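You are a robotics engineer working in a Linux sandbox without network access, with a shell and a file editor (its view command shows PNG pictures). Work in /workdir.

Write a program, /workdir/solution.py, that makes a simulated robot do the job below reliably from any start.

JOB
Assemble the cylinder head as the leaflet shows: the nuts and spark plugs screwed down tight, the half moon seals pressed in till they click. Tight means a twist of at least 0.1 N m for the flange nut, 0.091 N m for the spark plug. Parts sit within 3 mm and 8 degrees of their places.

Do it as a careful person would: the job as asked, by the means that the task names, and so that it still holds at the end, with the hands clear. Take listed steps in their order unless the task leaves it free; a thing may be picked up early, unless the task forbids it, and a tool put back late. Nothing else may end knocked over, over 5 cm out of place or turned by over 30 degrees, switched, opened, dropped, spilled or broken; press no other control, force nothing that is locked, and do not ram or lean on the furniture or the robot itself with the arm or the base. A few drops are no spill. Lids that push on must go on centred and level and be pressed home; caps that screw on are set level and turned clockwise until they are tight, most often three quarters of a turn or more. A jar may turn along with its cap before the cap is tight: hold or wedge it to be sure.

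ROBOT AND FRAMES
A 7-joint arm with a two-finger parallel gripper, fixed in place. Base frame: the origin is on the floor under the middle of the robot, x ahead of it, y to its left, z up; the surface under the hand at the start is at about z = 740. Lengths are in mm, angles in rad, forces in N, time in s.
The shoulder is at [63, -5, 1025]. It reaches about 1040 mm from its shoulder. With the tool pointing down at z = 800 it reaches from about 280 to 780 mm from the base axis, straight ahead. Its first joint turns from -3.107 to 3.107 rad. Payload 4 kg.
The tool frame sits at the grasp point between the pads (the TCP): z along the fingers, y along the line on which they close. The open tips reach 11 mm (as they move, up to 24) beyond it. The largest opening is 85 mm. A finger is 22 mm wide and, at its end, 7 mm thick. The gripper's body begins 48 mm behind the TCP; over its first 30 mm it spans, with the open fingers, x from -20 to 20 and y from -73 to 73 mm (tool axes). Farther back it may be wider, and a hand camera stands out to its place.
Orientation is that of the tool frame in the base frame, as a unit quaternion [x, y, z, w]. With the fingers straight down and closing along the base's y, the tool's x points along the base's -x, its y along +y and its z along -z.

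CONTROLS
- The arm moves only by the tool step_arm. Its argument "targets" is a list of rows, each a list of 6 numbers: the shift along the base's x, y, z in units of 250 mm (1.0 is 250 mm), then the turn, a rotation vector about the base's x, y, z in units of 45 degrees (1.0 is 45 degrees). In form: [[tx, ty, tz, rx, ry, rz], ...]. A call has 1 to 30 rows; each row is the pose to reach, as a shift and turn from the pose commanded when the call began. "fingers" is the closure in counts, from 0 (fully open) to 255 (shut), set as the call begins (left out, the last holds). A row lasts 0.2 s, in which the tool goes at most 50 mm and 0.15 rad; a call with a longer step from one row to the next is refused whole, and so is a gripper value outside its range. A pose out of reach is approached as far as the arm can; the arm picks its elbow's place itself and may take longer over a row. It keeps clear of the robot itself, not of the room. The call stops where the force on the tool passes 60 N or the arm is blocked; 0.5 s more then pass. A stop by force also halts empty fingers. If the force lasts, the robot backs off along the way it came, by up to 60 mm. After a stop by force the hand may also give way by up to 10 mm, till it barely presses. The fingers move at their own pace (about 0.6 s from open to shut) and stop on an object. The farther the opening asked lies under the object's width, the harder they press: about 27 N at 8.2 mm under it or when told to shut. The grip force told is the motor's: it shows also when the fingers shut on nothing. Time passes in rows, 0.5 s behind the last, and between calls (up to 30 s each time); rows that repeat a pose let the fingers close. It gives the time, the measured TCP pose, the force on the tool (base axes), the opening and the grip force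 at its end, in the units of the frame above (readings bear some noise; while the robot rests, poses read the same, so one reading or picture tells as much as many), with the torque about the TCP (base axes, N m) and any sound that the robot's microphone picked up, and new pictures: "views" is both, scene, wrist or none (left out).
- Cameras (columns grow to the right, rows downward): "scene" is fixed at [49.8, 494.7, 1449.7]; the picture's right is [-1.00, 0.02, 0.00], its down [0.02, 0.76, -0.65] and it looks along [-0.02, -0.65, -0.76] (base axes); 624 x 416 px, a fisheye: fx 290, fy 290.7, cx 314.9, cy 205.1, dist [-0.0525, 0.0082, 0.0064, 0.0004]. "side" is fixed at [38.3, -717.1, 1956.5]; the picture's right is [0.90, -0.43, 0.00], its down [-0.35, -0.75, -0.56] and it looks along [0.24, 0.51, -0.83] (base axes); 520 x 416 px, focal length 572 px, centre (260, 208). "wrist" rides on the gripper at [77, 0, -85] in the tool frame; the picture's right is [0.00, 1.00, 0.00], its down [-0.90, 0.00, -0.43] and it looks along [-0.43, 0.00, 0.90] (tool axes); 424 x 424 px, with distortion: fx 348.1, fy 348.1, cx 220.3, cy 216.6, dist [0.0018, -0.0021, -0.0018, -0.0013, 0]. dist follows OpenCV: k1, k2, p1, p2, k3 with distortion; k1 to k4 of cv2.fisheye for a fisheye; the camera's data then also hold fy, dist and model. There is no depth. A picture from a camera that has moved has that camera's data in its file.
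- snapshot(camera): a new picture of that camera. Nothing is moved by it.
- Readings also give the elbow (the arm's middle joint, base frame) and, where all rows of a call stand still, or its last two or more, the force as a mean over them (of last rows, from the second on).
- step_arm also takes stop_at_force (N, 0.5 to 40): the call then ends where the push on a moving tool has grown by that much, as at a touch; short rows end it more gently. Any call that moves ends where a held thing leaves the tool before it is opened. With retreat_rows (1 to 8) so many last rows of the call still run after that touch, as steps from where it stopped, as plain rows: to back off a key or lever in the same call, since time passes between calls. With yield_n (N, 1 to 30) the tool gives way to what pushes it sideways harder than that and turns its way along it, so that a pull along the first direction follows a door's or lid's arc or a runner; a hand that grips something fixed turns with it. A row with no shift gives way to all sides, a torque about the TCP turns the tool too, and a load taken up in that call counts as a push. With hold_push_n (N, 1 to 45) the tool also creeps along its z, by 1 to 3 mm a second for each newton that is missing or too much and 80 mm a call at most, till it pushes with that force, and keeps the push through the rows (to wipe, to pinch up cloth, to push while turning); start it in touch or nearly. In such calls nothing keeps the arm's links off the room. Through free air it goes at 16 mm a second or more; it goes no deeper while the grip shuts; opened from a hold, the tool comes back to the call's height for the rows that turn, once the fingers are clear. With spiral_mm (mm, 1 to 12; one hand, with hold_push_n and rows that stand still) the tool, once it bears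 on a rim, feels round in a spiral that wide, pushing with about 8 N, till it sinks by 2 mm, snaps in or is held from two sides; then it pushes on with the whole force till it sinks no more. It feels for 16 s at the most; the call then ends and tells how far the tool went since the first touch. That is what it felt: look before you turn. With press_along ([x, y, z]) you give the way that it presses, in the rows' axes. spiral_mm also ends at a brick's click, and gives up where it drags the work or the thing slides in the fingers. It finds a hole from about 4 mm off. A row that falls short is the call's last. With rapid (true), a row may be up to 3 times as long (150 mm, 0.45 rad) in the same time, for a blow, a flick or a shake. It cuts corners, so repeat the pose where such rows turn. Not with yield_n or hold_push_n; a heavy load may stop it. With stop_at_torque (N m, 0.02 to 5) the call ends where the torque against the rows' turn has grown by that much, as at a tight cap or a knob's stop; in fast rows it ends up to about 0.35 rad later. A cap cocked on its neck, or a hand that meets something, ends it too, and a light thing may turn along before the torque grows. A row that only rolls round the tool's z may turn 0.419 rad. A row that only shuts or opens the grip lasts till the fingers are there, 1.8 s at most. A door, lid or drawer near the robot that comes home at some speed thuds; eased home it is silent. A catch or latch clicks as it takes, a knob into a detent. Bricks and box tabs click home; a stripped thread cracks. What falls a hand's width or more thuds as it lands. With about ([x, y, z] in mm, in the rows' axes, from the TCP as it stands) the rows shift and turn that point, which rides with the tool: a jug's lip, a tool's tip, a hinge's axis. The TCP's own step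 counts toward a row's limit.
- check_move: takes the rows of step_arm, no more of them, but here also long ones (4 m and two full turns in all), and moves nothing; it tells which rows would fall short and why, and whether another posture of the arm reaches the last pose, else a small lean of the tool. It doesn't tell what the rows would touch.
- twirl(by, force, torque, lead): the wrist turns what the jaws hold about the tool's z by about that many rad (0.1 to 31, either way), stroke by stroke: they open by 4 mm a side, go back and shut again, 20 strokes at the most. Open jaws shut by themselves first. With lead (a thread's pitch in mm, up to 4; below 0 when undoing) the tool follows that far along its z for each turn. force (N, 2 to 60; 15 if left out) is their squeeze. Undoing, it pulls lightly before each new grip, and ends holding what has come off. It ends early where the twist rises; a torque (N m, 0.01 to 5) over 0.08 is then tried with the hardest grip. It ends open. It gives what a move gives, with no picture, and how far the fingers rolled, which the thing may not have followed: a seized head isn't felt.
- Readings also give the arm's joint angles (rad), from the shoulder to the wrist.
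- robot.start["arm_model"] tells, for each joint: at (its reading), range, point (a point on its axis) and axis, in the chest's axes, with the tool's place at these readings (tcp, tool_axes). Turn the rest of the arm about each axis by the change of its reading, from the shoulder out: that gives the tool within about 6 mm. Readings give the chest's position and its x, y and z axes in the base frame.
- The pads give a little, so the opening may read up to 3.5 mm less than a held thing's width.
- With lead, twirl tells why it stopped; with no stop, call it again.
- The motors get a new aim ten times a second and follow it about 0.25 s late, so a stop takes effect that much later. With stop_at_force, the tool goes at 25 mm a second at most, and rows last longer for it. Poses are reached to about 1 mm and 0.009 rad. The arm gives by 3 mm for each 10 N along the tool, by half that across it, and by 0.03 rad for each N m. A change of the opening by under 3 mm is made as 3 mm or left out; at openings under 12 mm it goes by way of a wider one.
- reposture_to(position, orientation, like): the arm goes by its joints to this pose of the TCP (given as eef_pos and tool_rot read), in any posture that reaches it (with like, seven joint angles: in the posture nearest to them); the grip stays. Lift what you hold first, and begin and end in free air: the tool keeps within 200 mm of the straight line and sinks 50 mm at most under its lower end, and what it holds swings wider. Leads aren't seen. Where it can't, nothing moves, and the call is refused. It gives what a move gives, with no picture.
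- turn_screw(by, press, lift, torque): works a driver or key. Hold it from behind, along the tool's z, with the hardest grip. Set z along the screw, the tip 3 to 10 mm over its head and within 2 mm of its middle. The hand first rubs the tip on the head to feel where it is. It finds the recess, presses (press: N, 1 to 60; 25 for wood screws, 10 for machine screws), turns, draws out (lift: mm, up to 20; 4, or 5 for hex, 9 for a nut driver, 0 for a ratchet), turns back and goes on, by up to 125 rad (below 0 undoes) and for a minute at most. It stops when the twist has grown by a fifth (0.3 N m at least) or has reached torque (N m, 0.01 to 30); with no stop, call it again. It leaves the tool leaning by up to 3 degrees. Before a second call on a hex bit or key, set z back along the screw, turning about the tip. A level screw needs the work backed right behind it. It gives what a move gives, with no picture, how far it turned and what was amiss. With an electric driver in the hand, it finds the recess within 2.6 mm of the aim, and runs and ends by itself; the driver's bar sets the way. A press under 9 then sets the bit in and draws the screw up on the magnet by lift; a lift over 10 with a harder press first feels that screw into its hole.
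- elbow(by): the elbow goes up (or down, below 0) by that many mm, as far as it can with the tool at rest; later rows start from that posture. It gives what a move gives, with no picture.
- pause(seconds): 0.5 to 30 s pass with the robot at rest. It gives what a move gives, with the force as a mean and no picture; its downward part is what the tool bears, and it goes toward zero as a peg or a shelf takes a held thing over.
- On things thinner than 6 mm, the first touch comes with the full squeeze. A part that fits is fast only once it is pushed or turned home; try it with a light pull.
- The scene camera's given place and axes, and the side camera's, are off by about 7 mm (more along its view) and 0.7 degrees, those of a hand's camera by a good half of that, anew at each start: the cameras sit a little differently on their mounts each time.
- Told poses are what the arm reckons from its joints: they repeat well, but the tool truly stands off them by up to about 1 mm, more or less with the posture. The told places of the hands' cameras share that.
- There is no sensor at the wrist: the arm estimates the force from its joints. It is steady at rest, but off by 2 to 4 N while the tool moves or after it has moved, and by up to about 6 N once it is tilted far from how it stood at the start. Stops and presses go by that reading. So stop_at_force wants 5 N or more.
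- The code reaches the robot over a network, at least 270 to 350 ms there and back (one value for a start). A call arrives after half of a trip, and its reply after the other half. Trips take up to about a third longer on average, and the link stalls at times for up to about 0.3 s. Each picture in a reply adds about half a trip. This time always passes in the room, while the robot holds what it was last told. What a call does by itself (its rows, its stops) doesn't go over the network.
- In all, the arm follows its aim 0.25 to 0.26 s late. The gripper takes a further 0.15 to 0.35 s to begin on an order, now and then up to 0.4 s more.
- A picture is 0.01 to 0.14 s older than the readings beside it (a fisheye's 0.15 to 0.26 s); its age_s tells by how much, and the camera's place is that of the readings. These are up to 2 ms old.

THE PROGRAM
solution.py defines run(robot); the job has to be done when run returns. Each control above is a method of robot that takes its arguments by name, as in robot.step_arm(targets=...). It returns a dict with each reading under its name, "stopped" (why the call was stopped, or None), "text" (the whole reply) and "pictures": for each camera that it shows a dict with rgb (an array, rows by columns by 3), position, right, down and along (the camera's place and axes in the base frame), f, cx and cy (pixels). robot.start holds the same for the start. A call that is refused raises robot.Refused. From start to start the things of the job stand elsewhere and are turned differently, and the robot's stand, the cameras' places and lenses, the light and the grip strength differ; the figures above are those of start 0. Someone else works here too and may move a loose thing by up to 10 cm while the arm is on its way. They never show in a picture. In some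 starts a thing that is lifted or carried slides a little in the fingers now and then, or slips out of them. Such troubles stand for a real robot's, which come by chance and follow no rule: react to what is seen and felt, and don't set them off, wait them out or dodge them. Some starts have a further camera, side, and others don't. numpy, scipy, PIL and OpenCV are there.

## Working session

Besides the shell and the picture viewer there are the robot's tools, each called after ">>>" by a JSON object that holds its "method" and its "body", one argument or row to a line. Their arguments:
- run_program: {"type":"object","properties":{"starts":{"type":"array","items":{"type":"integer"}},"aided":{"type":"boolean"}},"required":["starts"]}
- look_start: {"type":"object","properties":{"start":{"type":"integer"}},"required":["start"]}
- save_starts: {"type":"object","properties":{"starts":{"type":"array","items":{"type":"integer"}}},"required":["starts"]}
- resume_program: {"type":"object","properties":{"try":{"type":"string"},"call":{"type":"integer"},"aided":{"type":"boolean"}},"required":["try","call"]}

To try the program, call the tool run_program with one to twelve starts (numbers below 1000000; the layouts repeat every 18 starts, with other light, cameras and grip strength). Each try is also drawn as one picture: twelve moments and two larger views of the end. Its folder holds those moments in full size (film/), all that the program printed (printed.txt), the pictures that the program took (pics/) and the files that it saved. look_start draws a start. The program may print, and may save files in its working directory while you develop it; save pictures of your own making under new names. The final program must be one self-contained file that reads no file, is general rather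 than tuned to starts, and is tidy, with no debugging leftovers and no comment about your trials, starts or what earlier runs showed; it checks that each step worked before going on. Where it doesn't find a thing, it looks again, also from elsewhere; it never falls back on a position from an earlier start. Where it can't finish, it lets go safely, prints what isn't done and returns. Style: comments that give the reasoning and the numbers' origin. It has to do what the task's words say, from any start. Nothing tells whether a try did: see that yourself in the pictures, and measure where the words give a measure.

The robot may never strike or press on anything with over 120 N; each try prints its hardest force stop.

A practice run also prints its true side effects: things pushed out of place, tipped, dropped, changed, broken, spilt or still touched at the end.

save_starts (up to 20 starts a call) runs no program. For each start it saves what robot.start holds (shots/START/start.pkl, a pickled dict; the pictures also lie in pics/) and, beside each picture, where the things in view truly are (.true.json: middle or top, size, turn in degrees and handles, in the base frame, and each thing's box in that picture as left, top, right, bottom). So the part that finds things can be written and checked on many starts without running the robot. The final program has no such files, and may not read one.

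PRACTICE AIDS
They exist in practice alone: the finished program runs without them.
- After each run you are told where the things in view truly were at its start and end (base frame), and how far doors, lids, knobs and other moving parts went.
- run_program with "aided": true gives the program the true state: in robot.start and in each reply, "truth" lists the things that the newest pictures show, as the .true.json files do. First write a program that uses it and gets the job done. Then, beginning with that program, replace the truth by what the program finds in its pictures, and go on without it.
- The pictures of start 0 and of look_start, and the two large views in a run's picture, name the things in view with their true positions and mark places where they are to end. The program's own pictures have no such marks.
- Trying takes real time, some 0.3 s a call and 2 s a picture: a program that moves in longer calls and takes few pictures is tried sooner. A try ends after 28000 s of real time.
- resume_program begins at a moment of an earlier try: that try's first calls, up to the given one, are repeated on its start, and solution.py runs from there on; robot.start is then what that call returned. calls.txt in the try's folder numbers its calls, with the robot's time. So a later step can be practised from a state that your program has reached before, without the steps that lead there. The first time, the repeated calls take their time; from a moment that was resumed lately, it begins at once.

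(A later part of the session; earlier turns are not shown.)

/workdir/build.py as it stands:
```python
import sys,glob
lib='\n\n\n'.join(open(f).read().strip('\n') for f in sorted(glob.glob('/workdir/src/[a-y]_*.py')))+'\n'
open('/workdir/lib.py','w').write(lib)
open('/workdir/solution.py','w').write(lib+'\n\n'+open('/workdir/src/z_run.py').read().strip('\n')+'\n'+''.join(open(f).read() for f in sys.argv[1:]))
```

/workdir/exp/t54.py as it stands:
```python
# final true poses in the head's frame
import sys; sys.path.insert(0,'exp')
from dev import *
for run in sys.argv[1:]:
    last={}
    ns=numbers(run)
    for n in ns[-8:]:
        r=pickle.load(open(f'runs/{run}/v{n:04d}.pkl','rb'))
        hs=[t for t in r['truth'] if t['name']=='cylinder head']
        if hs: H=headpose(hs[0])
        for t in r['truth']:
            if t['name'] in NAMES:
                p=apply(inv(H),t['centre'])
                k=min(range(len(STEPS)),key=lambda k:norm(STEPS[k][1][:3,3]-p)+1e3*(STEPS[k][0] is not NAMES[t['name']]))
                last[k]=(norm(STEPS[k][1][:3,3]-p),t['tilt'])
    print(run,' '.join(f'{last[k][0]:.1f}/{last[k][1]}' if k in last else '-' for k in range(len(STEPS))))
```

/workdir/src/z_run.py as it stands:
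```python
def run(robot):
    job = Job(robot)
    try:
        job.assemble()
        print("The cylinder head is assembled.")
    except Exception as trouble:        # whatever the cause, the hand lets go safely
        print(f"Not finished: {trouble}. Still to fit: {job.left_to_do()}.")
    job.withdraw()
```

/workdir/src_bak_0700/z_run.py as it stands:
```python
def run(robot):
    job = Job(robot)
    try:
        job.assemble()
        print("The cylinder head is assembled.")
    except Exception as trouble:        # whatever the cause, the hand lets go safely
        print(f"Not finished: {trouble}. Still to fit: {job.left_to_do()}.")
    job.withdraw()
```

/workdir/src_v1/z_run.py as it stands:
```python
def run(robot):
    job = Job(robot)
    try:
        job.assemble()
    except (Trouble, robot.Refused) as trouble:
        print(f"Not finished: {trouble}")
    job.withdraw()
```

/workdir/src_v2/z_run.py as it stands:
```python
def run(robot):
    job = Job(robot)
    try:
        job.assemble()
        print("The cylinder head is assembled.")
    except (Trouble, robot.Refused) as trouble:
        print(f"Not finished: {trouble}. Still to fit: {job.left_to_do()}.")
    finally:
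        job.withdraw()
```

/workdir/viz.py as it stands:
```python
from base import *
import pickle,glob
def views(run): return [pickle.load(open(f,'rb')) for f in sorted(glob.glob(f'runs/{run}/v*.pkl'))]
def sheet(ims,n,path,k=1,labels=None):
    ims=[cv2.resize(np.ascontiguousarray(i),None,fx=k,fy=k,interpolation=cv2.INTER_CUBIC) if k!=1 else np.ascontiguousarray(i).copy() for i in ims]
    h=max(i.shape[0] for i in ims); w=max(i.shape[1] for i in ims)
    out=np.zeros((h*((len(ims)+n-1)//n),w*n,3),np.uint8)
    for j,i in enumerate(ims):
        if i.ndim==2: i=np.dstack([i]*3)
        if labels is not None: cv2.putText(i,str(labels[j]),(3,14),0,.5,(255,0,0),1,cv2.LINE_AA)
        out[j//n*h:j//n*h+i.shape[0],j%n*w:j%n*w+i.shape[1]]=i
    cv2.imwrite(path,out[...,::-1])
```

View /workdir/tmp/a.png

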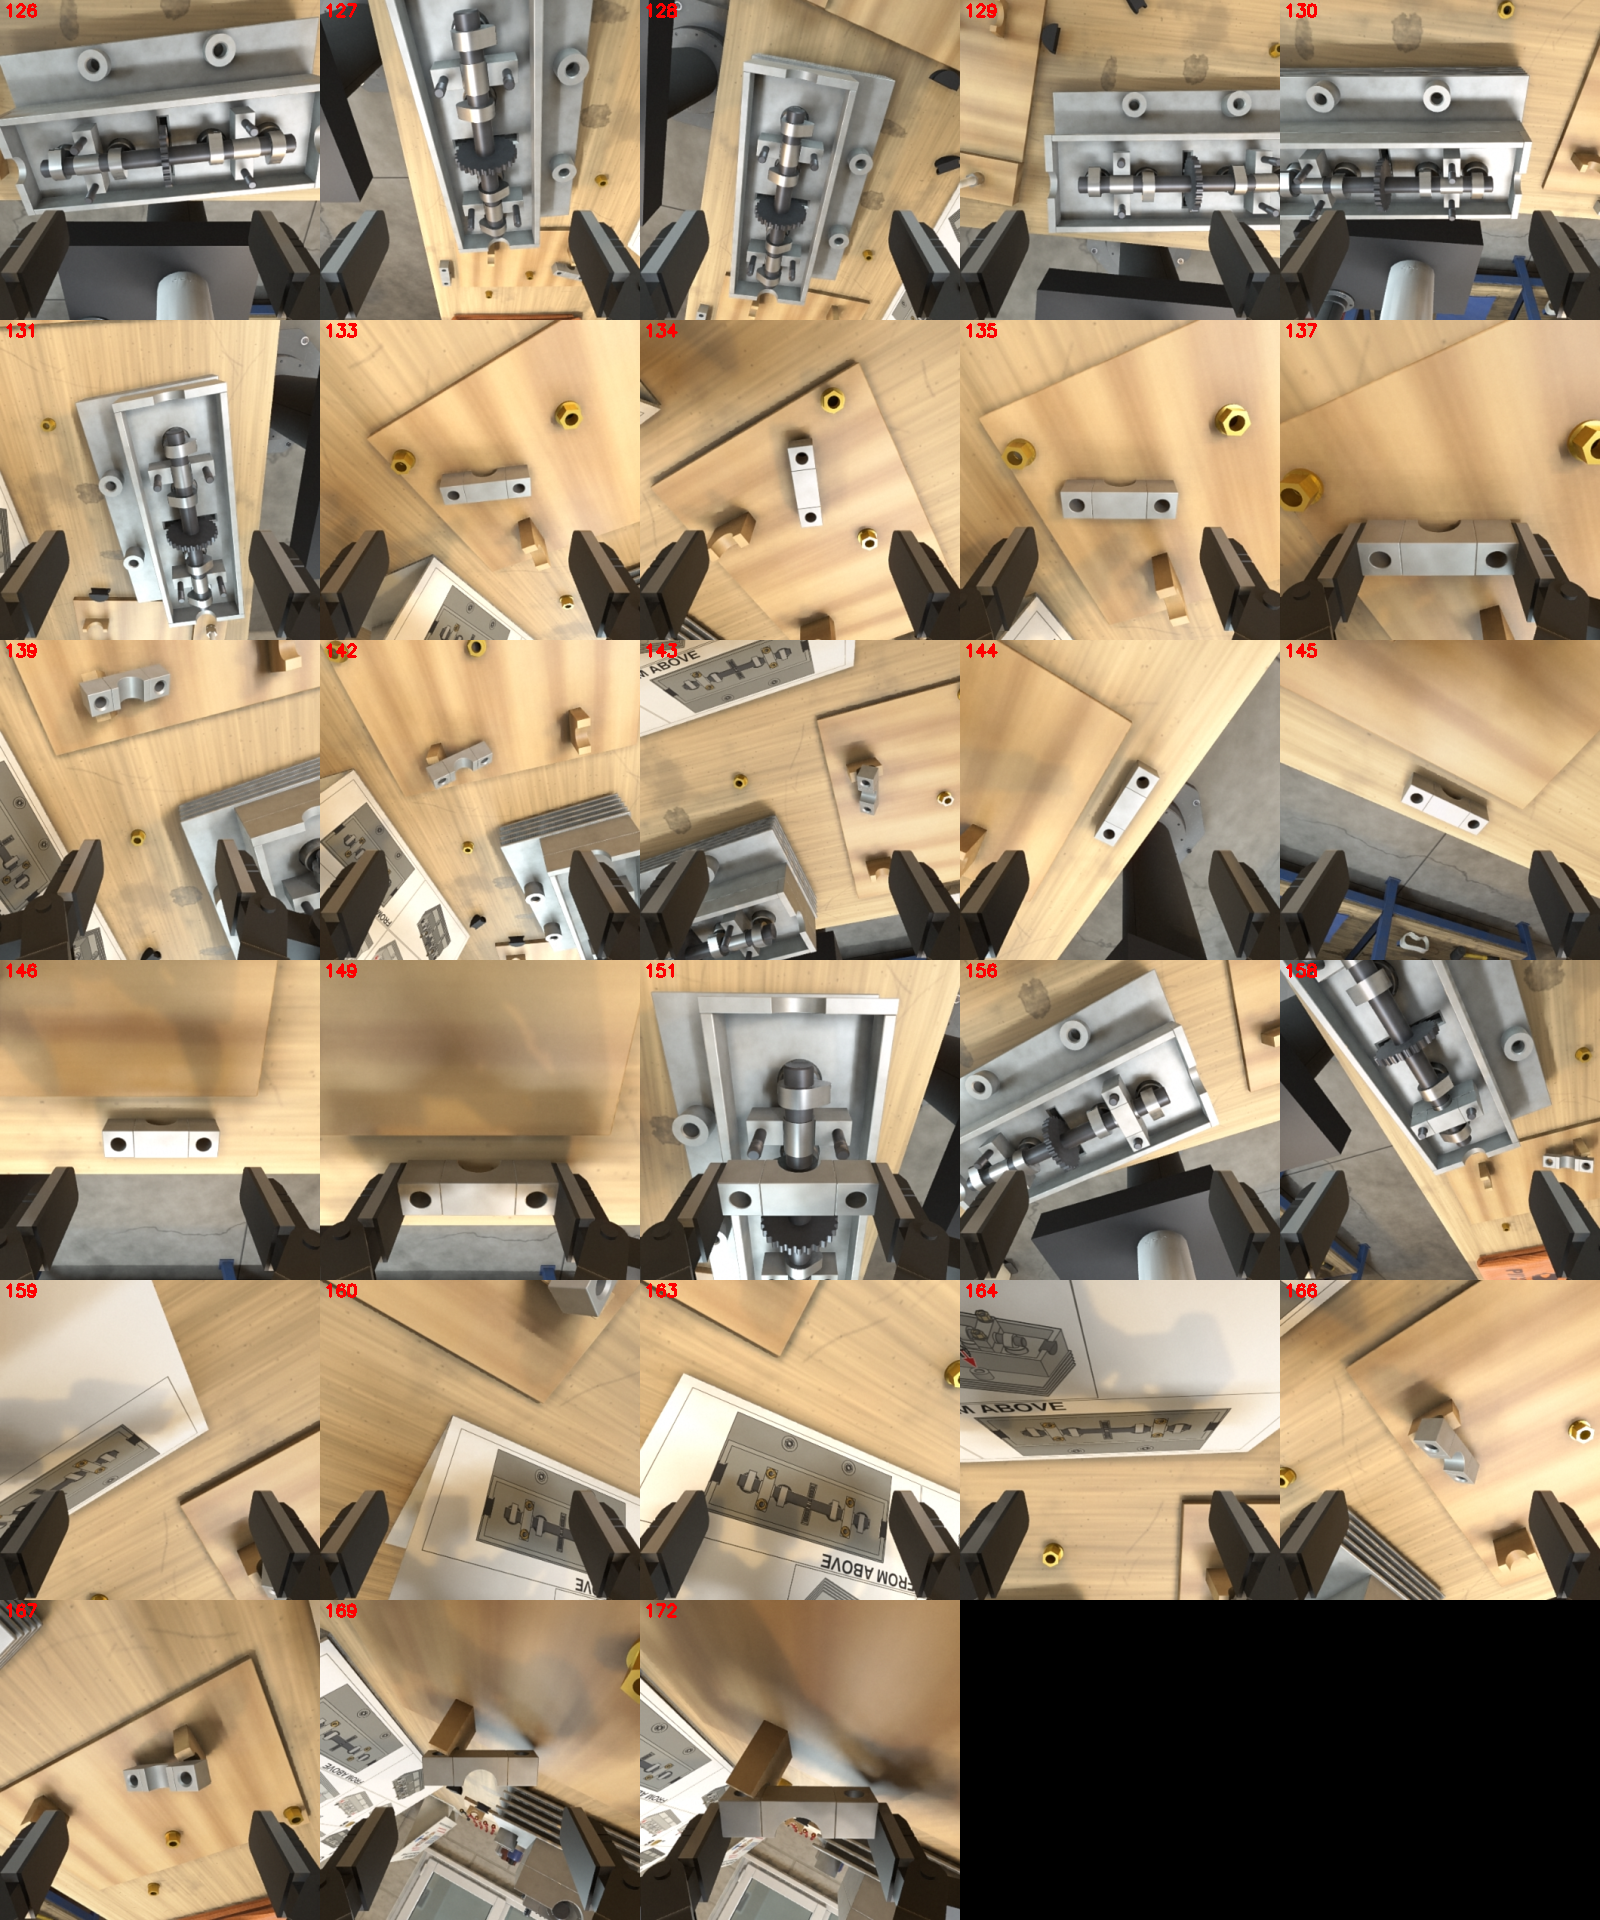

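```bash
cd /workdir && ./py build.py exp/trace.py
```

```text
(no output)
```

>>> {"method": "run_program", "body": {
  "starts": [1008,206,207,208,209,210],
  "aided": true
}}

```text
start 1008: the program ran to its end; ended at 1834 s after 279 calls; force stops 0; side effects: none; picture: runs/047_start1008/film.png
truly, at the start (base frame, mm): cylinder head middle [389.0, 34.0, 803.0], turned 97.0 degrees; bucket tappet middle [406.0, 336.0, 761.0], turned -175.0 degrees; bucket tappet middle [404.0, 292.0, 761.0], turned -95.0 degrees; bucket tappet middle [475.0, 357.0, 761.0], turned -95.0 degrees; bucket tappet middle [451.0, 296.0, 761.0], turned 65.0 degrees; camshaft middle [450.0, -235.0, 781.0], turned 0.0 degrees; cam bearing cap middle [284.0, -329.0, 749.0], turned 0.0 degrees; cam bearing cap middle [532.0, -311.0, 758.0], turned -112.0 degrees; flange nut middle [456.0, -331.0, 754.0], turned -54.0 degrees; flange nut middle [577.0, -358.0, 754.0], turned -117.0 degrees; flange nut middle [374.0, -426.0, 745.0], turned -72.0 degrees; flange nut middle [541.0, -83.0, 745.0], turned 86.0 degrees; spark plug middle [335.0, 369.0, 782.0], turned -95.0 degrees; spark plug middle [329.0, 299.0, 782.0], turned -95.0 degrees; half moon seal middle [524.0, 219.0, 748.0], turned -94.0 degrees; half moon seal middle [581.0, 113.0, 749.0], turned 129.0 degrees
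truly, at the end (base frame, mm): cylinder head middle [389.0, 34.0, 803.0], turned 97.0 degrees; bucket tappet middle [378.0, -71.0, 813.0], turned 47.0 degrees; bucket tappet middle [371.0, -15.0, 813.0], turned 149.0 degrees; bucket tappet middle [360.0, 78.0, 813.0], turned -47.0 degrees; bucket tappet middle [353.0, 134.0, 813.0], turned 126.0 degrees; camshaft middle [365.0, 32.0, 838.0], turned 97.0 degrees; cam bearing cap middle [356.0, 106.0, 847.0], turned 97.0 degrees; cam bearing cap middle [374.0, -44.0, 847.0], turned -84.0 degrees; flange nut middle [349.0, -46.0, 862.0], turned -70.0 degrees; flange nut middle [399.0, -40.0, 862.0], turned -130.0 degrees; flange nut middle [332.0, 103.0, 862.0], turned -11.0 degrees; flange nut middle [382.0, 109.0, 862.0], turned 110.0 degrees; spark plug middle [444.0, 101.0, 827.0], turned -143.0 degrees; spark plug middle [458.0, -18.0, 827.0], turned -143.0 degrees; half moon seal middle [383.0, -119.0, 830.0], turned -84.0 degrees; half moon seal middle [348.0, 181.0, 830.0], turned 96.0 degrees
1832s #278 The cylinder head is assembled.
1834s #279 end

start 206: the program ran to its end; ended at 1907 s after 295 calls; force stops 0; side effects: none; picture: runs/047_start206/film.png
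truly, at the start (base frame, mm): cylinder head middle [370.0, 342.0, 803.0], turned -57.0 degrees; bucket tappet middle [146.0, 565.0, 761.0], turned -124.0 degrees; bucket tappet middle [205.0, 523.0, 761.0], turned -45.0 degrees; bucket tappet middle [202.0, 619.0, 761.0], turned -45.0 degrees; bucket tappet middle [231.0, 567.0, 761.0], turned 75.0 degrees; camshaft middle [590.0, 187.0, 781.0], turned 45.0 degrees; cam bearing cap middle [718.0, 87.0, 756.0], turned 18.0 degrees; cam bearing cap middle [683.0, -8.0, 749.0], turned 133.0 degrees; flange nut middle [651.0, 156.0, 754.0], turned -45.0 degrees; flange nut middle [784.0, 187.0, 754.0], turned 47.0 degrees; flange nut middle [463.0, 149.0, 745.0], turned 53.0 degrees; flange nut middle [752.0, 218.0, 754.0], turned -17.0 degrees; spark plug middle [103.0, 520.0, 782.0], turned -45.0 degrees; spark plug middle [152.0, 470.0, 782.0], turned -45.0 degrees; half moon seal middle [474.0, 445.0, 749.0], turned 32.0 degrees; half moon seal middle [27.0, 550.0, 749.0], turned -180.0 degrees
truly, at the end (base frame, mm): cylinder head middle [371.0, 342.0, 803.0], turned -57.0 degrees; bucket tappet middle [446.0, 269.0, 813.0], turned -89.0 degrees; bucket tappet middle [416.0, 316.0, 813.0], turned -2.0 degrees; bucket tappet middle [335.0, 442.0, 813.0], turned 4.0 degrees; bucket tappet middle [365.0, 395.0, 813.0], turned 129.0 degrees; camshaft middle [391.0, 355.0, 838.0], turned 123.0 degrees; cam bearing cap middle [431.0, 292.0, 847.0], turned 123.0 degrees; cam bearing cap middle [350.0, 419.0, 847.0], turned -57.0 degrees; flange nut middle [410.0, 278.0, 862.0], turned 16.0 degrees; flange nut middle [371.0, 432.0, 862.0], turned 77.0 degrees; flange nut middle [452.0, 306.0, 862.0], turned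 134.0 degrees; flange nut middle [329.0, 404.0, 862.0], turned 16.0 degrees; spark plug middle [286.0, 359.0, 827.0], turned -56.0 degrees; spark plug middle [351.0, 258.0, 827.0], turned -85.0 degrees; half moon seal middle [473.0, 228.0, 830.0], turned -57.0 degrees; half moon seal middle [309.0, 482.0, 830.0], turned 122.0 degrees
1904s #294 The cylinder head is assembled.
1906s #295 end

start 207: the program ran to its end; ended at 2213 s after 390 calls; force stops 0; side effects: none; picture: runs/047_start207/film.png
truly, at the start (base frame, mm): cylinder head middle [443.0, 21.0, 803.0], turned -88.0 degrees; bucket tappet middle [407.0, 336.0, 761.0], turned 93.0 degrees; bucket tappet middle [417.0, 293.0, 761.0], turned -91.0 degrees; bucket tappet middle [486.0, 348.0, 761.0], turned -102.0 degrees; bucket tappet middle [482.0, 292.0, 761.0], turned -91.0 degrees; camshaft middle [450.0, -235.0, 781.0], turned 0.0 degrees; cam bearing cap middle [307.0, 45.0, 749.0], turned -53.0 degrees; cam bearing cap middle [570.0, -457.0, 749.0], turned -142.0 degrees; flange nut middle [426.0, -311.0, 754.0], turned 111.0 degrees; flange nut middle [356.0, -176.0, 745.0], turned -174.0 degrees; flange nut middle [502.0, -450.0, 745.0], turned -123.0 degrees; flange nut middle [280.0, -259.0, 745.0], turned -137.0 degrees; spark plug middle [343.0, 364.0, 782.0], turned -91.0 degrees; spark plug middle [342.0, 294.0, 782.0], turned -91.0 degrees; half moon seal middle [561.0, 108.0, 749.0], turned -144.0 degrees; half moon seal middle [376.0, 229.0, 749.0], turned 134.0 degrees
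truly, at the end (base frame, mm): cylinder head middle [443.0, 21.0, 803.0], turned -88.0 degrees; bucket tappet middle [466.0, 69.0, 813.0], turned 114.0 degrees; bucket tappet middle [471.0, -81.0, 813.0], turned 137.0 degrees; bucket tappet middle [463.0, 124.0, 813.0], turned -51.0 degrees; bucket tappet middle [469.0, -25.0, 813.0], turned 148.0 degrees; camshaft middle [467.0, 23.0, 838.0], turned 92.0 degrees; cam bearing cap middle [471.0, -53.0, 847.0], turned -88.0 degrees; cam bearing cap middle [464.0, 97.0, 847.0], turned -88.0 degrees; flange nut middle [439.0, 96.0, 862.0], turned 165.0 degrees; flange nut middle [495.0, -52.0, 862.0], turned -136.0 degrees; flange nut middle [445.0, -54.0, 862.0], turned -135.0 degrees; flange nut middle [489.0, 98.0, 862.0], turned -76.0 degrees; spark plug middle [384.0, -42.0, 827.0], turned -147.0 degrees; spark plug middle [379.0, 78.0, 827.0], turned -147.0 degrees; half moon seal middle [461.0, 173.0, 830.0], turned 92.0 degrees; half moon seal middle [474.0, -129.0, 830.0], turned 93.0 degrees
380s #110 Trying again: the bearing cap slipped out of the jaws.
402s #116 Trying again: the bearing cap is no longer where it was.
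458s #136 Trying again: the bearing cap slipped out of the jaws.
831s #195 Trying again: the flange nut slipped out of the jaws.
1700s #309 Trying again: the half moon seal slipped out of the jaws.
2210s #389 The cylinder head is assembled.
2213s #390 end

start 208: the program ran to its end; ended at 2055 s after 341 calls; force stops 0; side effects: none; picture: runs/047_start208/film.png
truly, at the start (base frame, mm): cylinder head middle [464.0, 230.0, 803.0], turned -49.0 degrees; bucket tappet middle [256.0, 477.0, 761.0], turned -51.0 degrees; bucket tappet middle [300.0, 422.0, 761.0], turned -51.0 degrees; bucket tappet middle [307.0, 518.0, 761.0], turned -51.0 degrees; bucket tappet middle [351.0, 463.0, 761.0], turned -51.0 degrees; camshaft middle [696.0, 81.0, 781.0], turned 45.0 degrees; cam bearing cap middle [544.0, 25.0, 749.0], turned 115.0 degrees; cam bearing cap middle [885.0, 130.0, 749.0], turned 45.0 degrees; flange nut middle [750.0, 6.0, 754.0], turned 104.0 degrees; flange nut middle [680.0, -24.0, 754.0], turned 84.0 degrees; flange nut middle [652.0, -138.0, 745.0], turned -30.0 degrees; flange nut middle [729.0, -149.0, 745.0], turned 23.0 degrees; spark plug middle [198.0, 430.0, 782.0], turned -51.0 degrees; spark plug middle [242.0, 375.0, 782.0], turned -51.0 degrees; half moon seal middle [390.0, 547.0, 758.0], turned -107.0 degrees; half moon seal middle [362.0, 599.0, 758.0], turned -10.0 degrees
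truly, at the end (base frame, mm): cylinder head middle [464.0, 230.0, 803.0], turned -49.0 degrees; bucket tappet middle [452.0, 281.0, 813.0], turned -167.0 degrees; bucket tappet middle [414.0, 323.0, 813.0], turned 12.0 degrees; bucket tappet middle [551.0, 169.0, 813.0], turned -168.0 degrees; bucket tappet middle [513.0, 210.0, 813.0], turned -155.0 degrees; camshaft middle [482.0, 246.0, 838.0], turned 131.0 degrees; cam bearing cap middle [433.0, 302.0, 847.0], turned 131.0 degrees; cam bearing cap middle [532.0, 190.0, 847.0], turned -49.0 degrees; flange nut middle [551.0, 206.0, 862.0], turned 81.0 degrees; flange nut middle [513.0, 173.0, 862.0], turned 83.0 degrees; flange nut middle [452.0, 319.0, 862.0], turned -37.0 degrees; flange nut middle [414.0, 286.0, 862.0], turned 23.0 degrees; spark plug middle [458.0, 144.0, 827.0], turned -108.0 degrees; spark plug middle [378.0, 234.0, 827.0], turned -79.0 degrees; half moon seal middle [383.0, 359.0, 830.0], turned -48.0 degrees; half moon seal middle [582.0, 132.0, 830.0], turned -48.0 degrees
347s #97 Trying again: the bearing cap slipped out of the jaws.
508s #150 Trying again: the bearing cap slipped out of the jaws.
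2052s #340 The cylinder head is assembled.
2055s #341 end

start 209: the program ran to its end; ended at 1941 s after 292 calls; force stops 0; side effects: none; picture: runs/047_start209/film.png
truly, at the start (base frame, mm): cylinder head middle [403.0, 346.0, 803.0], turned -45.0 degrees; bucket tappet middle [164.0, 567.0, 761.0], turned -55.0 degrees; bucket tappet middle [205.0, 510.0, 761.0], turned -55.0 degrees; bucket tappet middle [217.0, 605.0, 761.0], turned -55.0 degrees; bucket tappet middle [234.0, 547.0, 761.0], turned -31.0 degrees; camshaft middle [590.0, 187.0, 781.0], turned 45.0 degrees; cam bearing cap middle [290.0, 257.0, 749.0], turned -39.0 degrees; cam bearing cap middle [749.0, -2.0, 749.0], turned 53.0 degrees; flange nut middle [659.0, 178.0, 754.0], turned 160.0 degrees; flange nut middle [545.0, -5.0, 745.0], turned 78.0 degrees; flange nut middle [690.0, -38.0, 745.0], turned 102.0 degrees; flange nut middle [567.0, 375.0, 745.0], turned -170.0 degrees; spark plug middle [103.0, 524.0, 782.0], turned -55.0 degrees; spark plug middle [144.0, 467.0, 782.0], turned -55.0 degrees; half moon seal middle [234.0, 460.0, 752.0], turned -143.0 degrees; half moon seal middle [170.0, 343.0, 749.0], turned -131.0 degrees
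truly, at the end (base frame, mm): cylinder head middle [403.0, 347.0, 803.0], turned -45.0 degrees; bucket tappet middle [493.0, 291.0, 813.0], turned -175.0 degrees; bucket tappet middle [454.0, 330.0, 813.0], turned -168.0 degrees; bucket tappet middle [347.0, 437.0, 813.0], turned 6.0 degrees; bucket tappet middle [387.0, 397.0, 813.0], turned 31.0 degrees; camshaft middle [420.0, 364.0, 838.0], turned 135.0 degrees; cam bearing cap middle [367.0, 417.0, 847.0], turned 135.0 degrees; cam bearing cap middle [474.0, 311.0, 847.0], turned -45.0 degrees; flange nut middle [349.0, 399.0, 862.0], turned -151.0 degrees; flange nut middle [456.0, 293.0, 862.0], turned 27.0 degrees; flange nut middle [385.0, 434.0, 862.0], turned 146.0 degrees; flange nut middle [491.0, 328.0, 862.0], turned 121.0 degrees; spark plug middle [317.0, 345.0, 827.0], turned -103.0 degrees; spark plug middle [402.0, 260.0, 827.0], turned -103.0 degrees; half moon seal middle [527.0, 257.0, 830.0], turned -45.0 degrees; half moon seal middle [313.0, 470.0, 830.0], turned 135.0 degrees
1938s #291 The cylinder head is assembled.
1941s #292 end

start 210: the program ran to its end; ended at 2009 s after 318 calls; force stops 0; side effects: none; picture: runs/047_start210/film.png
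truly, at the start (base frame, mm): cylinder head middle [341.0, 354.0, 803.0], turned -45.0 degrees; bucket tappet middle [86.0, 573.0, 761.0], turned -47.0 degrees; bucket tappet middle [145.0, 529.0, 761.0], turned 7.0 degrees; bucket tappet middle [133.0, 617.0, 761.0], turned -47.0 degrees; bucket tappet middle [181.0, 566.0, 761.0], turned -47.0 degrees; camshaft middle [520.0, 187.0, 781.0], turned 45.0 degrees; cam bearing cap middle [585.0, -13.0, 749.0], turned -119.0 degrees; cam bearing cap middle [632.0, 67.0, 755.0], turned -130.0 degrees; flange nut middle [567.0, 110.0, 754.0], turned -145.0 degrees; flange nut middle [546.0, -54.0, 745.0], turned -25.0 degrees; flange nut middle [522.0, 374.0, 745.0], turned -109.0 degrees; flange nut middle [449.0, 16.0, 745.0], turned -89.0 degrees; spark plug middle [32.0, 521.0, 782.0], turned -47.0 degrees; spark plug middle [80.0, 470.0, 782.0], turned -47.0 degrees; half moon seal middle [217.0, 708.0, 750.0], turned -25.0 degrees; half moon seal middle [158.0, 346.0, 749.0], turned -121.0 degrees
truly, at the end (base frame, mm): cylinder head middle [341.0, 354.0, 803.0], turned -45.0 degrees; bucket tappet middle [325.0, 404.0, 813.0], turned 0.0 degrees; bucket tappet middle [431.0, 299.0, 813.0], turned -110.0 degrees; bucket tappet middle [285.0, 443.0, 813.0], turned 7.0 degrees; bucket tappet middle [391.0, 338.0, 813.0], turned 14.0 degrees; camshaft middle [357.0, 371.0, 838.0], turned 135.0 degrees; cam bearing cap middle [411.0, 319.0, 847.0], turned 135.0 degrees; cam bearing cap middle [304.0, 424.0, 847.0], turned -45.0 degrees; flange nut middle [322.0, 441.0, 862.0], turned -92.0 degrees; flange nut middle [287.0, 406.0, 862.0], turned 31.0 degrees; flange nut middle [394.0, 300.0, 862.0], turned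 -151.0 degrees; flange nut middle [429.0, 336.0, 862.0], turned -92.0 degrees; spark plug middle [255.0, 352.0, 827.0], turned -74.0 degrees; spark plug middle [340.0, 268.0, 827.0], turned -73.0 degrees; half moon seal middle [250.0, 477.0, 830.0], turned 135.0 degrees; half moon seal middle [465.0, 265.0, 830.0], turned 136.0 degrees
188s #49 Trying again: the tappet slipped out of the jaws.
188s #50 Trying again: the arm stopped: stopped in row 1: the held thing left the tool; the commanded pose is now the measured one.
1548s #248 Trying again: the half moon seal slipped out of the jaws.
2007s #317 The cylinder head is assembled.
2009s #318 end
```

```bash
cd /workdir && ./py exp/t54.py 047_start1008 047_start206 047_start207 047_start208 047_start209 047_start210; for r in 1008 206 207 208 209 210; do echo == $r; grep -A24 " survey (" runs/047_start$r/log.txt | grep -v "^#" | cut -c1-170; done
```

```text
047_start1008 0.4/0 0.5/0 0.4/0 0.4/0 1.1/0 1.1/0 0.7/0 0.8/0 1.2/0 0.9/0 0.7/0 1.3/0 1.0/0 0.3/0 0.5/0
047_start206 0.8/0 1.0/0 0.5/0 1.2/0 0.4/0 1.3/0 0.6/0 0.5/0 0.9/0 0.8/0 0.9/0 1.0/0 0.7/0 0.7/0 0.5/0
047_start207 1.0/0 1.2/0 0.9/0 1.0/0 1.3/1 0.3/0 1.9/0 0.5/0 0.6/0 1.0/0 1.1/0 0.8/0 2.4/0 0.9/0 1.5/0
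047_start208 0.3/0 1.0/0 0.6/0 2.1/0 0.6/0 0.5/0 1.6/0 0.7/0 1.0/0 1.2/0 1.5/0 0.9/0 1.5/0 0.6/0 1.8/0
047_start209 0.5/0 0.6/0 1.4/0 0.5/0 0.5/0 0.5/0 1.4/0 0.5/0 1.0/0 1.1/0 0.9/0 0.8/0 0.9/0 0.7/0 0.9/0
047_start210 0.7/0 0.6/0 0.6/0 1.4/0 0.7/0 0.7/0 1.5/0 0.5/0 0.7/0 1.1/0 1.1/0 1.2/0 1.5/0 0.7/0 0.9/0
== 1008
   survey (49.5s cpu): [ 2.5  0.1 -2.6  0.4  0.3 -0.1] 
      cylinder head [365.5  31.4 740.   -0.   -0.   96.4] m1.00 TRUE d=[23.5  2.6 63. ] yaw 97.0 tilt 0 
      leaflet [632.9 -35.7 740.    0.   -0.  -87.7] m0.80  
      camshaft's board [ 450.  -235.6  739.8    0.     0.    -0.1] m0.77  
      plugs' board [442.1 324.2 739.9  -0.   -0.  -95. ] m0.90  
      camshaft [ 449.9 -235.   780.3   -0.     0.    -0. ] m0.74 TRUE d=[ 0.1 -0.   0.7] yaw 0.0 tilt 0 
      tappet [369.9 661.9 767.4   6.   -1.2   0.1] m0.43 TRUE d=[ 105.1 -304.9   -6.4] yaw -95.0 tilt 0 
      bearing cap [ 531.9 -311.3  756.6   -0.     0.    67.8] m0.67 TRUE d=[0.1 0.3 1.4] yaw -112.0 tilt 0 
      bearing cap [ 283.4 -329.5  748.4    0.4   -1.5 -180. ] m0.70 TRUE d=[0.6 0.5 0.6] yaw 0.0 tilt 0 
      tappet [451.1 296.3 759.9  -0.5  -0.1   3.9] m0.59 TRUE d=[-0.1 -0.3  1.1] yaw 65.0 tilt 0 
      tappet [404.5 292.5 759.5  -0.7   0.3   2.8] m0.64 TRUE d=[-0.5 -0.5  1.5] yaw -95.0 tilt 0 
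      half moon seal [524.2 218.7 747.5 146.8  87.8  49.3] m0.74 TRUE d=[-0.2  0.3  0.5] yaw -94.0 tilt 90 
      tappet [475.  356.6 759.6  -1.1  -1.1  20.6] m0.62 TRUE d=[-0.   0.4  1.4] yaw -95.0 tilt 0 
      spark plug [ 627.1  677.6  749.1   87.1    0.9 -177.6] m0.44 TRUE d=[-292.1 -308.6   32.9] yaw -95.0 tilt 0 
      tappet [406.  336.6 760.2  -0.   -0.7  -2.5] m0.67 TRUE d=[-0.  -0.6  0.8] yaw -175.0 tilt 0 
      half moon seal [581.3 112.7 747.9  -0.1   1.  128.7] m0.63 TRUE d=[-0.3  0.3  1.1] yaw 129.0 tilt 0 
      flange nut [540.7 -83.6 745.4  -0.7   1.1  -4. ] m0.75 TRUE d=[ 0.3  0.6 -0.4] yaw 86.0 tilt 0 
      flange nut [ 576.9 -358.3  754.6    0.4    0.    33.5] m0.70 TRUE d=[ 0.1  0.3 -0.6] yaw -117.0 tilt 0 
      spark plug [329.6 298.9 782.4   0.3  -0.1  53.3] m0.58 TRUE d=[-0.6  0.1 -0.4] yaw -95.0 tilt 0 
      flange nut [ 430.3 -667.9  755.3  175.7    4.9   40.9] m0.30 TRUE d=[-56.3 241.9 -10.3] yaw -72.0 tilt 0 
      flange nut [ 455.9 -331.2  754.     0.1    1.7   36.1] m0.64 TRUE d=[0.1 0.2 0. ] yaw -54.0 tilt 0 
      spark plug [335.7 369.  783.1   0.4   0.1  -6.5] m0.62 TRUE d=[-0.7  0.  -1.1] yaw -95.0 tilt 0 
      flange nut [ 374.2 -426.1  744.3 -179.4  -12.7   16.9] m0.54 TRUE d=[-0.2  0.1  0.7] yaw -72.0 tilt 0 
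== 206
   survey (37.9s cpu): [-0.6  1.7 -3.4 -0.3  0.1  0.2] 
      cylinder head [390.8 355.3 740.   -0.    0.  -57.1] m1.00 TRUE d=[-20.8 -13.3  63. ] yaw -57.0 tilt 0 
      leaflet [525.2 498.5 739.9  -0.    0.  -47.1] m0.87  
      camshaft's board [591.3 187.8 739.8   0.   -0.   45. ] m0.61  
      plugs' board [205.2 573.3 739.8  -0.    0.  -45. ] m0.81  
      camshaft [590.7 187.9 779.9  -0.    0.   45. ] m0.62 TRUE d=[-0.7 -0.9  1.1] yaw 45.0 tilt 0 
      tappet [-96.3 767.9 762.3 -15.6   4.    0.8] m0.34 TRUE d=[ 242.3 -202.9   -1.3] yaw -124.0 tilt 0 
      bearing cap [719.1  87.  754.4  11.2  -0.6  17.7] m0.60 TRUE d=[-1.1 -0.   1.6] yaw 18.0 tilt 12 
      bearing cap [683.4  -7.8 749.3   1.6   0.1 -46.7] m0.62 TRUE d=[-0.4 -0.2 -0.3] yaw 133.0 tilt 0 
      tappet [231.  567.8 760.6  -1.   -1.7   4.4] m0.59 TRUE d=[ 0.  -0.8  0.4] yaw 75.0 tilt 0 
      tappet [205.3 523.8 760.5  -0.4  -1.5  -0. ] m0.62 TRUE d=[-0.3 -0.8  0.5] yaw -45.0 tilt 0 
      tappet [146.3 565.8 761.    1.1   1.3  10.3] m0.55 TRUE d=[-0.3 -0.8  0. ] yaw -124.0 tilt 0 
      half moon seal [475.4 445.8 747.9   2.8  -4.8  32.8] m0.62 TRUE d=[-1.4 -0.8  1.1] yaw 32.0 tilt 0 
      tappet [200.3 617.7 753.4  -4.5   3.    0.4] m0.65 TRUE d=[1.7 1.3 7.6] yaw -45.0 tilt 0 
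      half moon seal [ 27.6 550.5 746.5   1.9  -1.6   2. ] m0.56 TRUE d=[-0.6 -0.5  2.5] yaw -180.0 tilt 0 
      flange nut [463.6 149.4 747.   -2.3   1.4  26.1] m0.57 TRUE d=[-0.6 -0.4 -2. ] yaw 53.0 tilt 0 
      spark plug [152.  470.6 782.3  -0.2   0.1  38. ] m0.50 TRUE d=[-0.  -0.6 -0.3] yaw -45.0 tilt 0 
      spark plug [102.3 519.7 781.5  -0.2   0.2  -4.4] m0.46 TRUE d=[0.7 0.3 0.5] yaw -45.0 tilt 0 
      flange nut [651.2 155.6 754.5   3.9   2.4  47.5] m0.54 TRUE d=[-0.2  0.4 -0.5] yaw -45.0 tilt 0 
      flange nut [783.8 189.  755.7 179.4   0.8  30.3] m0.54 TRUE d=[ 0.2 -2.  -1.7] yaw 47.0 tilt 0 
      flange nut [752.2 218.3 743.6 179.2   3.6  20.4] m0.62 TRUE d=[-0.2 -0.3 10.4] yaw -17.0 tilt 0 
      spark plug [  69.7  957.7  749.9   89.6    5.4 -129. ] m0.54 TRUE d=[  33.3 -437.7   32.1] yaw -45.0 tilt 0 
   scan (0.0s cpu):
== 207
   survey (42.0s cpu): [ 1.6  1.8  2.9  0.5 -0.   0.2] 
      cylinder head [466.7  22.5 740.    0.    0.  -87.6] m1.00 TRUE d=[-23.7  -1.5  63. ] yaw -88.0 tilt 0 
      leaflet [624.5  25.8 739.9  -0.    0.  -89.6] m0.90  
      camshaft's board [ 451.1 -234.1  739.8    0.    -0.    -0. ] m0.75  
      plugs' board [452.1 328.5 739.9   0.   -0.  -90.7] m0.89  
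      camshaft [ 450.9 -234.2  780.5   -0.    -0.     0. ] m0.69 TRUE d=[-0.9 -0.8  0.5] yaw 0.0 tilt 0 
      half moon seal [364.7 665.  743.1 -11.   79.4 112.4] m0.43 TRUE d=[  11.3 -436.     5.9] yaw 134.0 tilt 19 
      bearing cap [306.8  46.3 747.7  -0.2  -0.3 126.9] m0.69 TRUE d=[ 0.2 -1.3  1.3] yaw -53.0 tilt 0 
      bearing cap [ 571.  -456.5  747.8   -0.3   -0.8   38.1] m0.67 TRUE d=[-1.  -0.5  1.2] yaw -142.0 tilt 0 
      half moon seal [ 561.3  108.6  747.9    2.8    1.3 -144.9] m0.72 TRUE d=[-0.3 -0.6  1.1] yaw -144.0 tilt 0 
      tappet [485.7 348.8 761.1  -0.6   0.1  -4.5] m0.64 TRUE d=[ 0.3 -0.8 -0.1] yaw -102.0 tilt 0 
      tappet [482.2 292.5 761.2   0.    0.1   7.2] m0.63 TRUE d=[-0.2 -0.5 -0.2] yaw -91.0 tilt 0 
      tappet [407.7 336.2 760.7  -3.3  -1.1  -4.1] m0.63 TRUE d=[-0.7 -0.2  0.3] yaw 93.0 tilt 0 
      tappet [417.3 293.3 761.5  -2.1  -1.1 -10.4] m0.63 TRUE d=[-0.3 -0.3 -0.5] yaw -91.0 tilt 0 
      flange nut [ 355.  -175.2  744.9    1.     2.1   33.8] m0.66 TRUE d=[ 1.  -0.8  0.1] yaw -174.0 tilt 0 
      half moon seal [376.3 230.1 748.9  18.    2.  -45.4] m0.63 TRUE d=[-0.3 -1.1  0.1] yaw 134.0 tilt 19 
      flange nut [ 426.7 -310.2  754.3    0.6    0.8   20.9] m0.66 TRUE d=[-0.7 -0.8 -0.3] yaw 111.0 tilt 0 
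      spark plug [342.1 294.4 782.7   0.1   0.3   0.5] m0.62 TRUE d=[-0.1 -0.4 -0.7] yaw -91.0 tilt 0 
      spark plug [342.7 364.4 782.6   0.7  -0.4  -0.3] m0.62 TRUE d=[ 0.3 -0.4 -0.6] yaw -91.0 tilt 0 
      flange nut [ 503.3 -449.5  744.5   -1.1   -1.7   34.8] m0.66 TRUE d=[-1.3 -0.5  0.5] yaw -123.0 tilt 0 
      flange nut [ 281.2 -261.5  753.    -0.4    2.7   19.6] m0.62 TRUE d=[-1.2  2.5 -8. ] yaw -137.0 tilt 0 
   scan (0.0s cpu):
== 208
   survey (35.2s cpu): [ 4.4  4.  -2.6  0.3  0.3 -0.2] 
      cylinder head [482.2 246.3 739.9   0.    0.  -48.7] m1.00 TRUE d=[-18.2 -16.3  63.1] yaw -49.0 tilt 0 
      leaflet [652.5 373.1 739.9  -0.   -0.  -42.8] m0.81  
      camshaft's board [696.9  81.8 739.7   0.    0.   45. ] m0.78  
      plugs' board [305.1 472.2 739.9  -0.    0.  -51. ] m0.90  
      camshaft [696.7  81.7 780.3   0.   -0.1  44.9] m0.69 TRUE d=[-0.7 -0.7  0.7] yaw 45.0 tilt 0 
      half moon seal [  -3.7  654.1  744.1  -21.6   78.5 -163.5] m0.38 TRUE d=[365.7 -55.1  13.9] yaw -10.0 tilt 0 
      bearing cap [543.9  25.1 747.9  -0.    0.6 115.6] m0.71 TRUE d=[ 0.1 -0.1  1.1] yaw 115.0 tilt 0 
      bearing cap [885.4 130.3 748.4 -13.5  87.8  32.1] m0.60 TRUE d=[-0.4 -0.3  0.6] yaw 45.0 tilt 90 
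      tappet [350.8 463.8 759.4   0.2  -0.2  11.1] m0.65 TRUE d=[ 0.2 -0.8  1.6] yaw -51.0 tilt 0 
      tappet [300.2 422.9 759.6  -0.1   0.2   6. ] m0.69 TRUE d=[-0.2 -0.9  1.4] yaw -51.0 tilt 0 
      bearing cap [ 167.   859.3  758.3 -164.5   69.4   59.6] m0.49 TRUE d=[ 377.  -834.3   -9.3] yaw 115.0 tilt 0 
      tappet [306.4 518.5 758.    0.8   0.3  -5.4] m0.63 TRUE d=[ 0.6 -0.5  3. ] yaw -51.0 tilt 0 
      tappet [256.1 477.3 759.8  -0.4   0.2  -7.6] m0.62 TRUE d=[-0.1 -0.3  1.2] yaw -51.0 tilt 0 
      half moon seal [ 391.2  545.6  752.5   11.8   -5.  -107.2] m0.62 TRUE d=[-1.2  1.4  5.5] yaw -107.0 tilt 0 
      half moon seal [363.3 601.3 762.2  16.1   3.2 -10.6] m0.67 TRUE d=[-1.3 -2.3 -4.2] yaw -10.0 tilt 0 
      spark plug [241.7 375.7 781.8   0.   -0.  -15.3] m0.65 TRUE d=[ 0.3 -0.7  0.2] yaw -51.0 tilt 0 
      spark plug [197.7 430.2 782.    0.   -0.4  37.9] m0.63 TRUE d=[ 0.3 -0.2 -0. ] yaw -51.0 tilt 0 
      flange nut [680.5 -23.7 754.   -1.4   0.7  -6.3] m0.73 TRUE d=[-0.5 -0.3 -0. ] yaw 84.0 tilt 0 
      flange nut [ 652.  -138.1  745.2   -0.7   -0.7   60.5] m0.68 TRUE d=[-0.   0.1 -0.2] yaw -30.0 tilt 0 
      flange nut [ 749.8    7.4  752.9 -175.     2.7   22.6] m0.67 TRUE d=[ 0.2 -1.4  1.1] yaw 104.0 tilt 0 
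      flange nut [ 729.  -149.2  745.7   -0.7    1.7   50.9] m0.70 TRUE d=[ 0.   0.2 -0.7] yaw 23.0 tilt 0 
      flange nut [191.3 827.3 756.7  95.4   5.5  50.8] m0.33 TRUE d=[ 488.7 -851.3   -2.7] yaw 84.0 tilt 0 
== 209
   survey (41.7s cpu): [-0.2  5.3  1.2 -0.1  0.   0.3] 
      cylinder head [420.2 363.3 740.   -0.    0.  -45. ] m1.00 TRUE d=[-17.2 -17.3  63. ] yaw -45.0 tilt 0 
      leaflet [551.3 481.1 739.9   0.   -0.  -47.7] m0.82  
      camshaft's board [591.1 187.6 739.8   0.   -0.   44.9] m0.58  
      plugs' board [213.5 559.6 739.6  -0.   -0.  -54.5] m0.69  
      camshaft [591.8 186.5 779.4  -0.    0.   44.8] m0.51 TRUE d=[-1.8  0.5  1.6] yaw 45.0 tilt 0 
      tappet [-96.3 774.9 750.2  -1.8  -5.7   1.7] m0.28 TRUE d=[ 260.3 -207.9   10.8] yaw -55.0 tilt 0 
      bearing cap [290.2 256.1 748.7   1.   -3.8 140.9] m0.55 TRUE d=[-0.2  0.9  0.3] yaw -39.0 tilt 0 
      bearing cap [750.1  -2.9 749.3   1.1  -0.2  53.2] m0.51 TRUE d=[-1.1  0.9 -0.3] yaw 53.0 tilt 0 
      tappet [234.6 547.5 761.6   1.8   2.   -0.1] m0.59 TRUE d=[-0.6 -0.5 -0.6] yaw -31.0 tilt 0 
      tappet [205.5 510.9 761.4   2.5   1.7  10.7] m0.58 TRUE d=[-0.5 -0.9 -0.4] yaw -55.0 tilt 0 
      tappet [165.  568.2 760.9   2.9   2.6  12.2] m0.56 TRUE d=[-1.  -1.2  0.1] yaw -55.0 tilt 0 
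      tappet [218.1 604.6 760.9  -3.5   3.4  -0.3] m0.66 TRUE d=[-1.1  0.4  0.1] yaw -55.0 tilt 0 
      half moon seal [170.1 341.4 746.1  -4.6   4.7  49.8] m0.67 TRUE d=[-0.1  1.6  2.9] yaw -131.0 tilt 0 
      flange nut [568.2 374.9 745.2   2.4  -0.3  36.2] m0.58 TRUE d=[-1.2  0.1 -0.2] yaw -170.0 tilt 0 
      spark plug [144.3 467.  783.1   0.2   0.3  34.9] m0.47 TRUE d=[-0.3 -0.  -1.1] yaw -55.0 tilt 0 
      spark plug [103.9 524.4 783.4   0.1  -0.1  35.3] m0.51 TRUE d=[-0.9 -0.4 -1.4] yaw -55.0 tilt 0 
      half moon seal [232.9 460.1 748.8  56.7   4.5  42.5] m0.52 TRUE d=[ 1.1 -0.1  3.2] yaw -143.0 tilt 53 
      flange nut [545.5  -5.3 743.7 168.6  -3.9 -10. ] m0.49 TRUE d=[-0.5  0.3  1.3] yaw 78.0 tilt 0 
      flange nut [660.9 178.5 753.6 179.3  -0.3  41.3] m0.58 TRUE d=[-1.9 -0.5  0.4] yaw 160.0 tilt 0 
      flange nut [690.8 -39.  743.8 179.7  -7.9  63.1] m0.48 TRUE d=[-0.8  1.   1.2] yaw 102.0 tilt 0 
      flange nut [ 89.1 938.7 747.6  95.   -1.7 -55.5] m0.33 TRUE d=[ 477.9 -563.7   -2.6] yaw -170.0 tilt 0 
   scan (0.0s cpu):
== 210
   survey (40.2s cpu): [-1.   1.8  8.9 -0.4  0.2  0.1] 
      cylinder head [357.1 372.1 739.9   0.    0.1 -44.5] m1.00 TRUE d=[-16.1 -18.1  63.1] yaw -45.0 tilt 0 
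      leaflet [450.1 518.2 739.8  -0.    0.  -43.1] m0.84  
      camshaft's board [520.  189.  739.7   0.   -0.   45.1] m0.75  
      plugs' board [134.1 572.5 739.9   0.    0.  -46.6] m0.90  
      camshaft [520.1 188.8 780.1   0.   -0.1  45.1] m0.73 TRUE d=[-0.1 -1.8  0.9] yaw 45.0 tilt 0 
      bearing cap [-179.9  750.7  746.1  146.2   89.    -7.3] m0.30 TRUE d=[ 811.9 -683.7    8.9] yaw -130.0 tilt 11 
      bearing cap [633.1  68.3 753.6  10.3  -2.2  50.3] m0.80 TRUE d=[-1.1 -1.3  1.4] yaw -130.0 tilt 11 
      bearing cap [585.5 -12.1 747.1  -0.1   1.   61. ] m0.75 TRUE d=[-0.5 -0.9  1.9] yaw -119.0 tilt 0 
      tappet [180.4 567.6 759.7  -0.8  -0.4  10.4] m0.63 TRUE d=[ 0.6 -1.6  1.3] yaw -47.0 tilt 0 
      half moon seal [ 157.6  346.8  745.8    2.1   -1.5 -120.5] m0.76 TRUE d=[ 0.4 -0.8  3.2] yaw -121.0 tilt 0 
      tappet [ 84.6 573.8 758.3  -1.2   0.6  12.7] m0.61 TRUE d=[ 1.4 -0.8  2.7] yaw -47.0 tilt 0 
      tappet [144.  530.3 759.3  -0.   -0.6  -0.7] m0.64 TRUE d=[ 1.  -1.3  1.7] yaw 7.0 tilt 0 
      tappet [131.6 617.  759.8  -5.9   5.1   0.4] m0.68 TRUE d=[ 1.4 -0.   1.2] yaw -47.0 tilt 0 
      flange nut [522.1 375.8 745.1  -0.3   0.9  40.4] m0.75 TRUE d=[-0.1 -1.8 -0.1] yaw -109.0 tilt 0 
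      spark plug [ 78.2 471.3 781.9   0.5   0.   49.1] m0.63 TRUE d=[ 1.8 -1.3  0.1] yaw -47.0 tilt 0 
      spark plug [ 30.5 522.1 781.8   0.1  -0.1  44.5] m0.64 TRUE d=[ 1.5 -1.1  0.2] yaw -47.0 tilt 0 
      half moon seal [215.6 709.2 751.5  30.6   0.9 155.3] m0.76 TRUE d=[ 1.4 -1.2 -1.5] yaw -25.0 tilt 29 
      flange nut [568.  111.3 753.2  -1.5  -3.9   9.5] m0.70 TRUE d=[-1.  -1.3  0.8] yaw -145.0 tilt 0 
      flange nut [546.7 -53.4 744.8   0.    3.2  64. ] m0.69 TRUE d=[-0.7 -0.6  0.2] yaw -25.0 tilt 0 
      flange nut [449.9  17.1 744.5  -2.9   3.2   2. ] m0.61 TRUE d=[-0.9 -1.1  0.5] yaw -89.0 tilt 0 
   scan (0.0s cpu):
   review (1.9s cpu): was tappet [131.6 617.  759.8  -5.9   5.1   0.4] m0.68 TRUE d=[ 1.4 -0.   1.2] yaw -47.0 tilt 0 
```

```bash
cd /workdir && cat runs/046_start1008/pics/142_wrist.json; echo; cat runs/046_start1008/pics/000_wrist.json; cat exp/dev.py; cat tmp/v.py; cat py
```

```text
{"position": [444.4, -355.5, 1019.0], "right": [-0.9652, 0.2613, 0.0003], "down": [0.2079, 0.7674, 0.6064], "along": [0.1583, 0.5855, -0.7951], "f": 348.1, "cx": 220.3, "cy": 216.6, "fy": 348.1, "dist": [0.0018, -0.0021, -0.0018, -0.0013, 0], "model": "radial", "age_s": 0.033}
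{"position": [298.6, 194.0, 1162.9], "right": [0.0018, 1.0, 0.0012], "down": [0.9025, -0.0021, 0.4307], "along": [0.4307, 0.0004, -0.9025], "f": 348.1, "cx": 220.3, "cy": 216.6, "fy": 348.1, "dist": [0.0018, -0.0021, -0.0018, -0.0013, 0], "model": "radial", "age_s": 0.02}import sys; sys.path.insert(0,'exp')
from dev import *
from PIL import Image
run=sys.argv[1]; ims=[]
for n in map(int,sys.argv[2:]):
    r,v=rec(run,n); ims.append(draw(v,[(t.shape,t.T) for t in things(r)],z=2))
Image.fromarray(np.hstack(ims)).save('tmp/a.png')
#!/bin/bash
PYTHONPATH=/workdir:$PYTHONPATH exec python "$@"cat: exp/dev.py: No such file or directory
```

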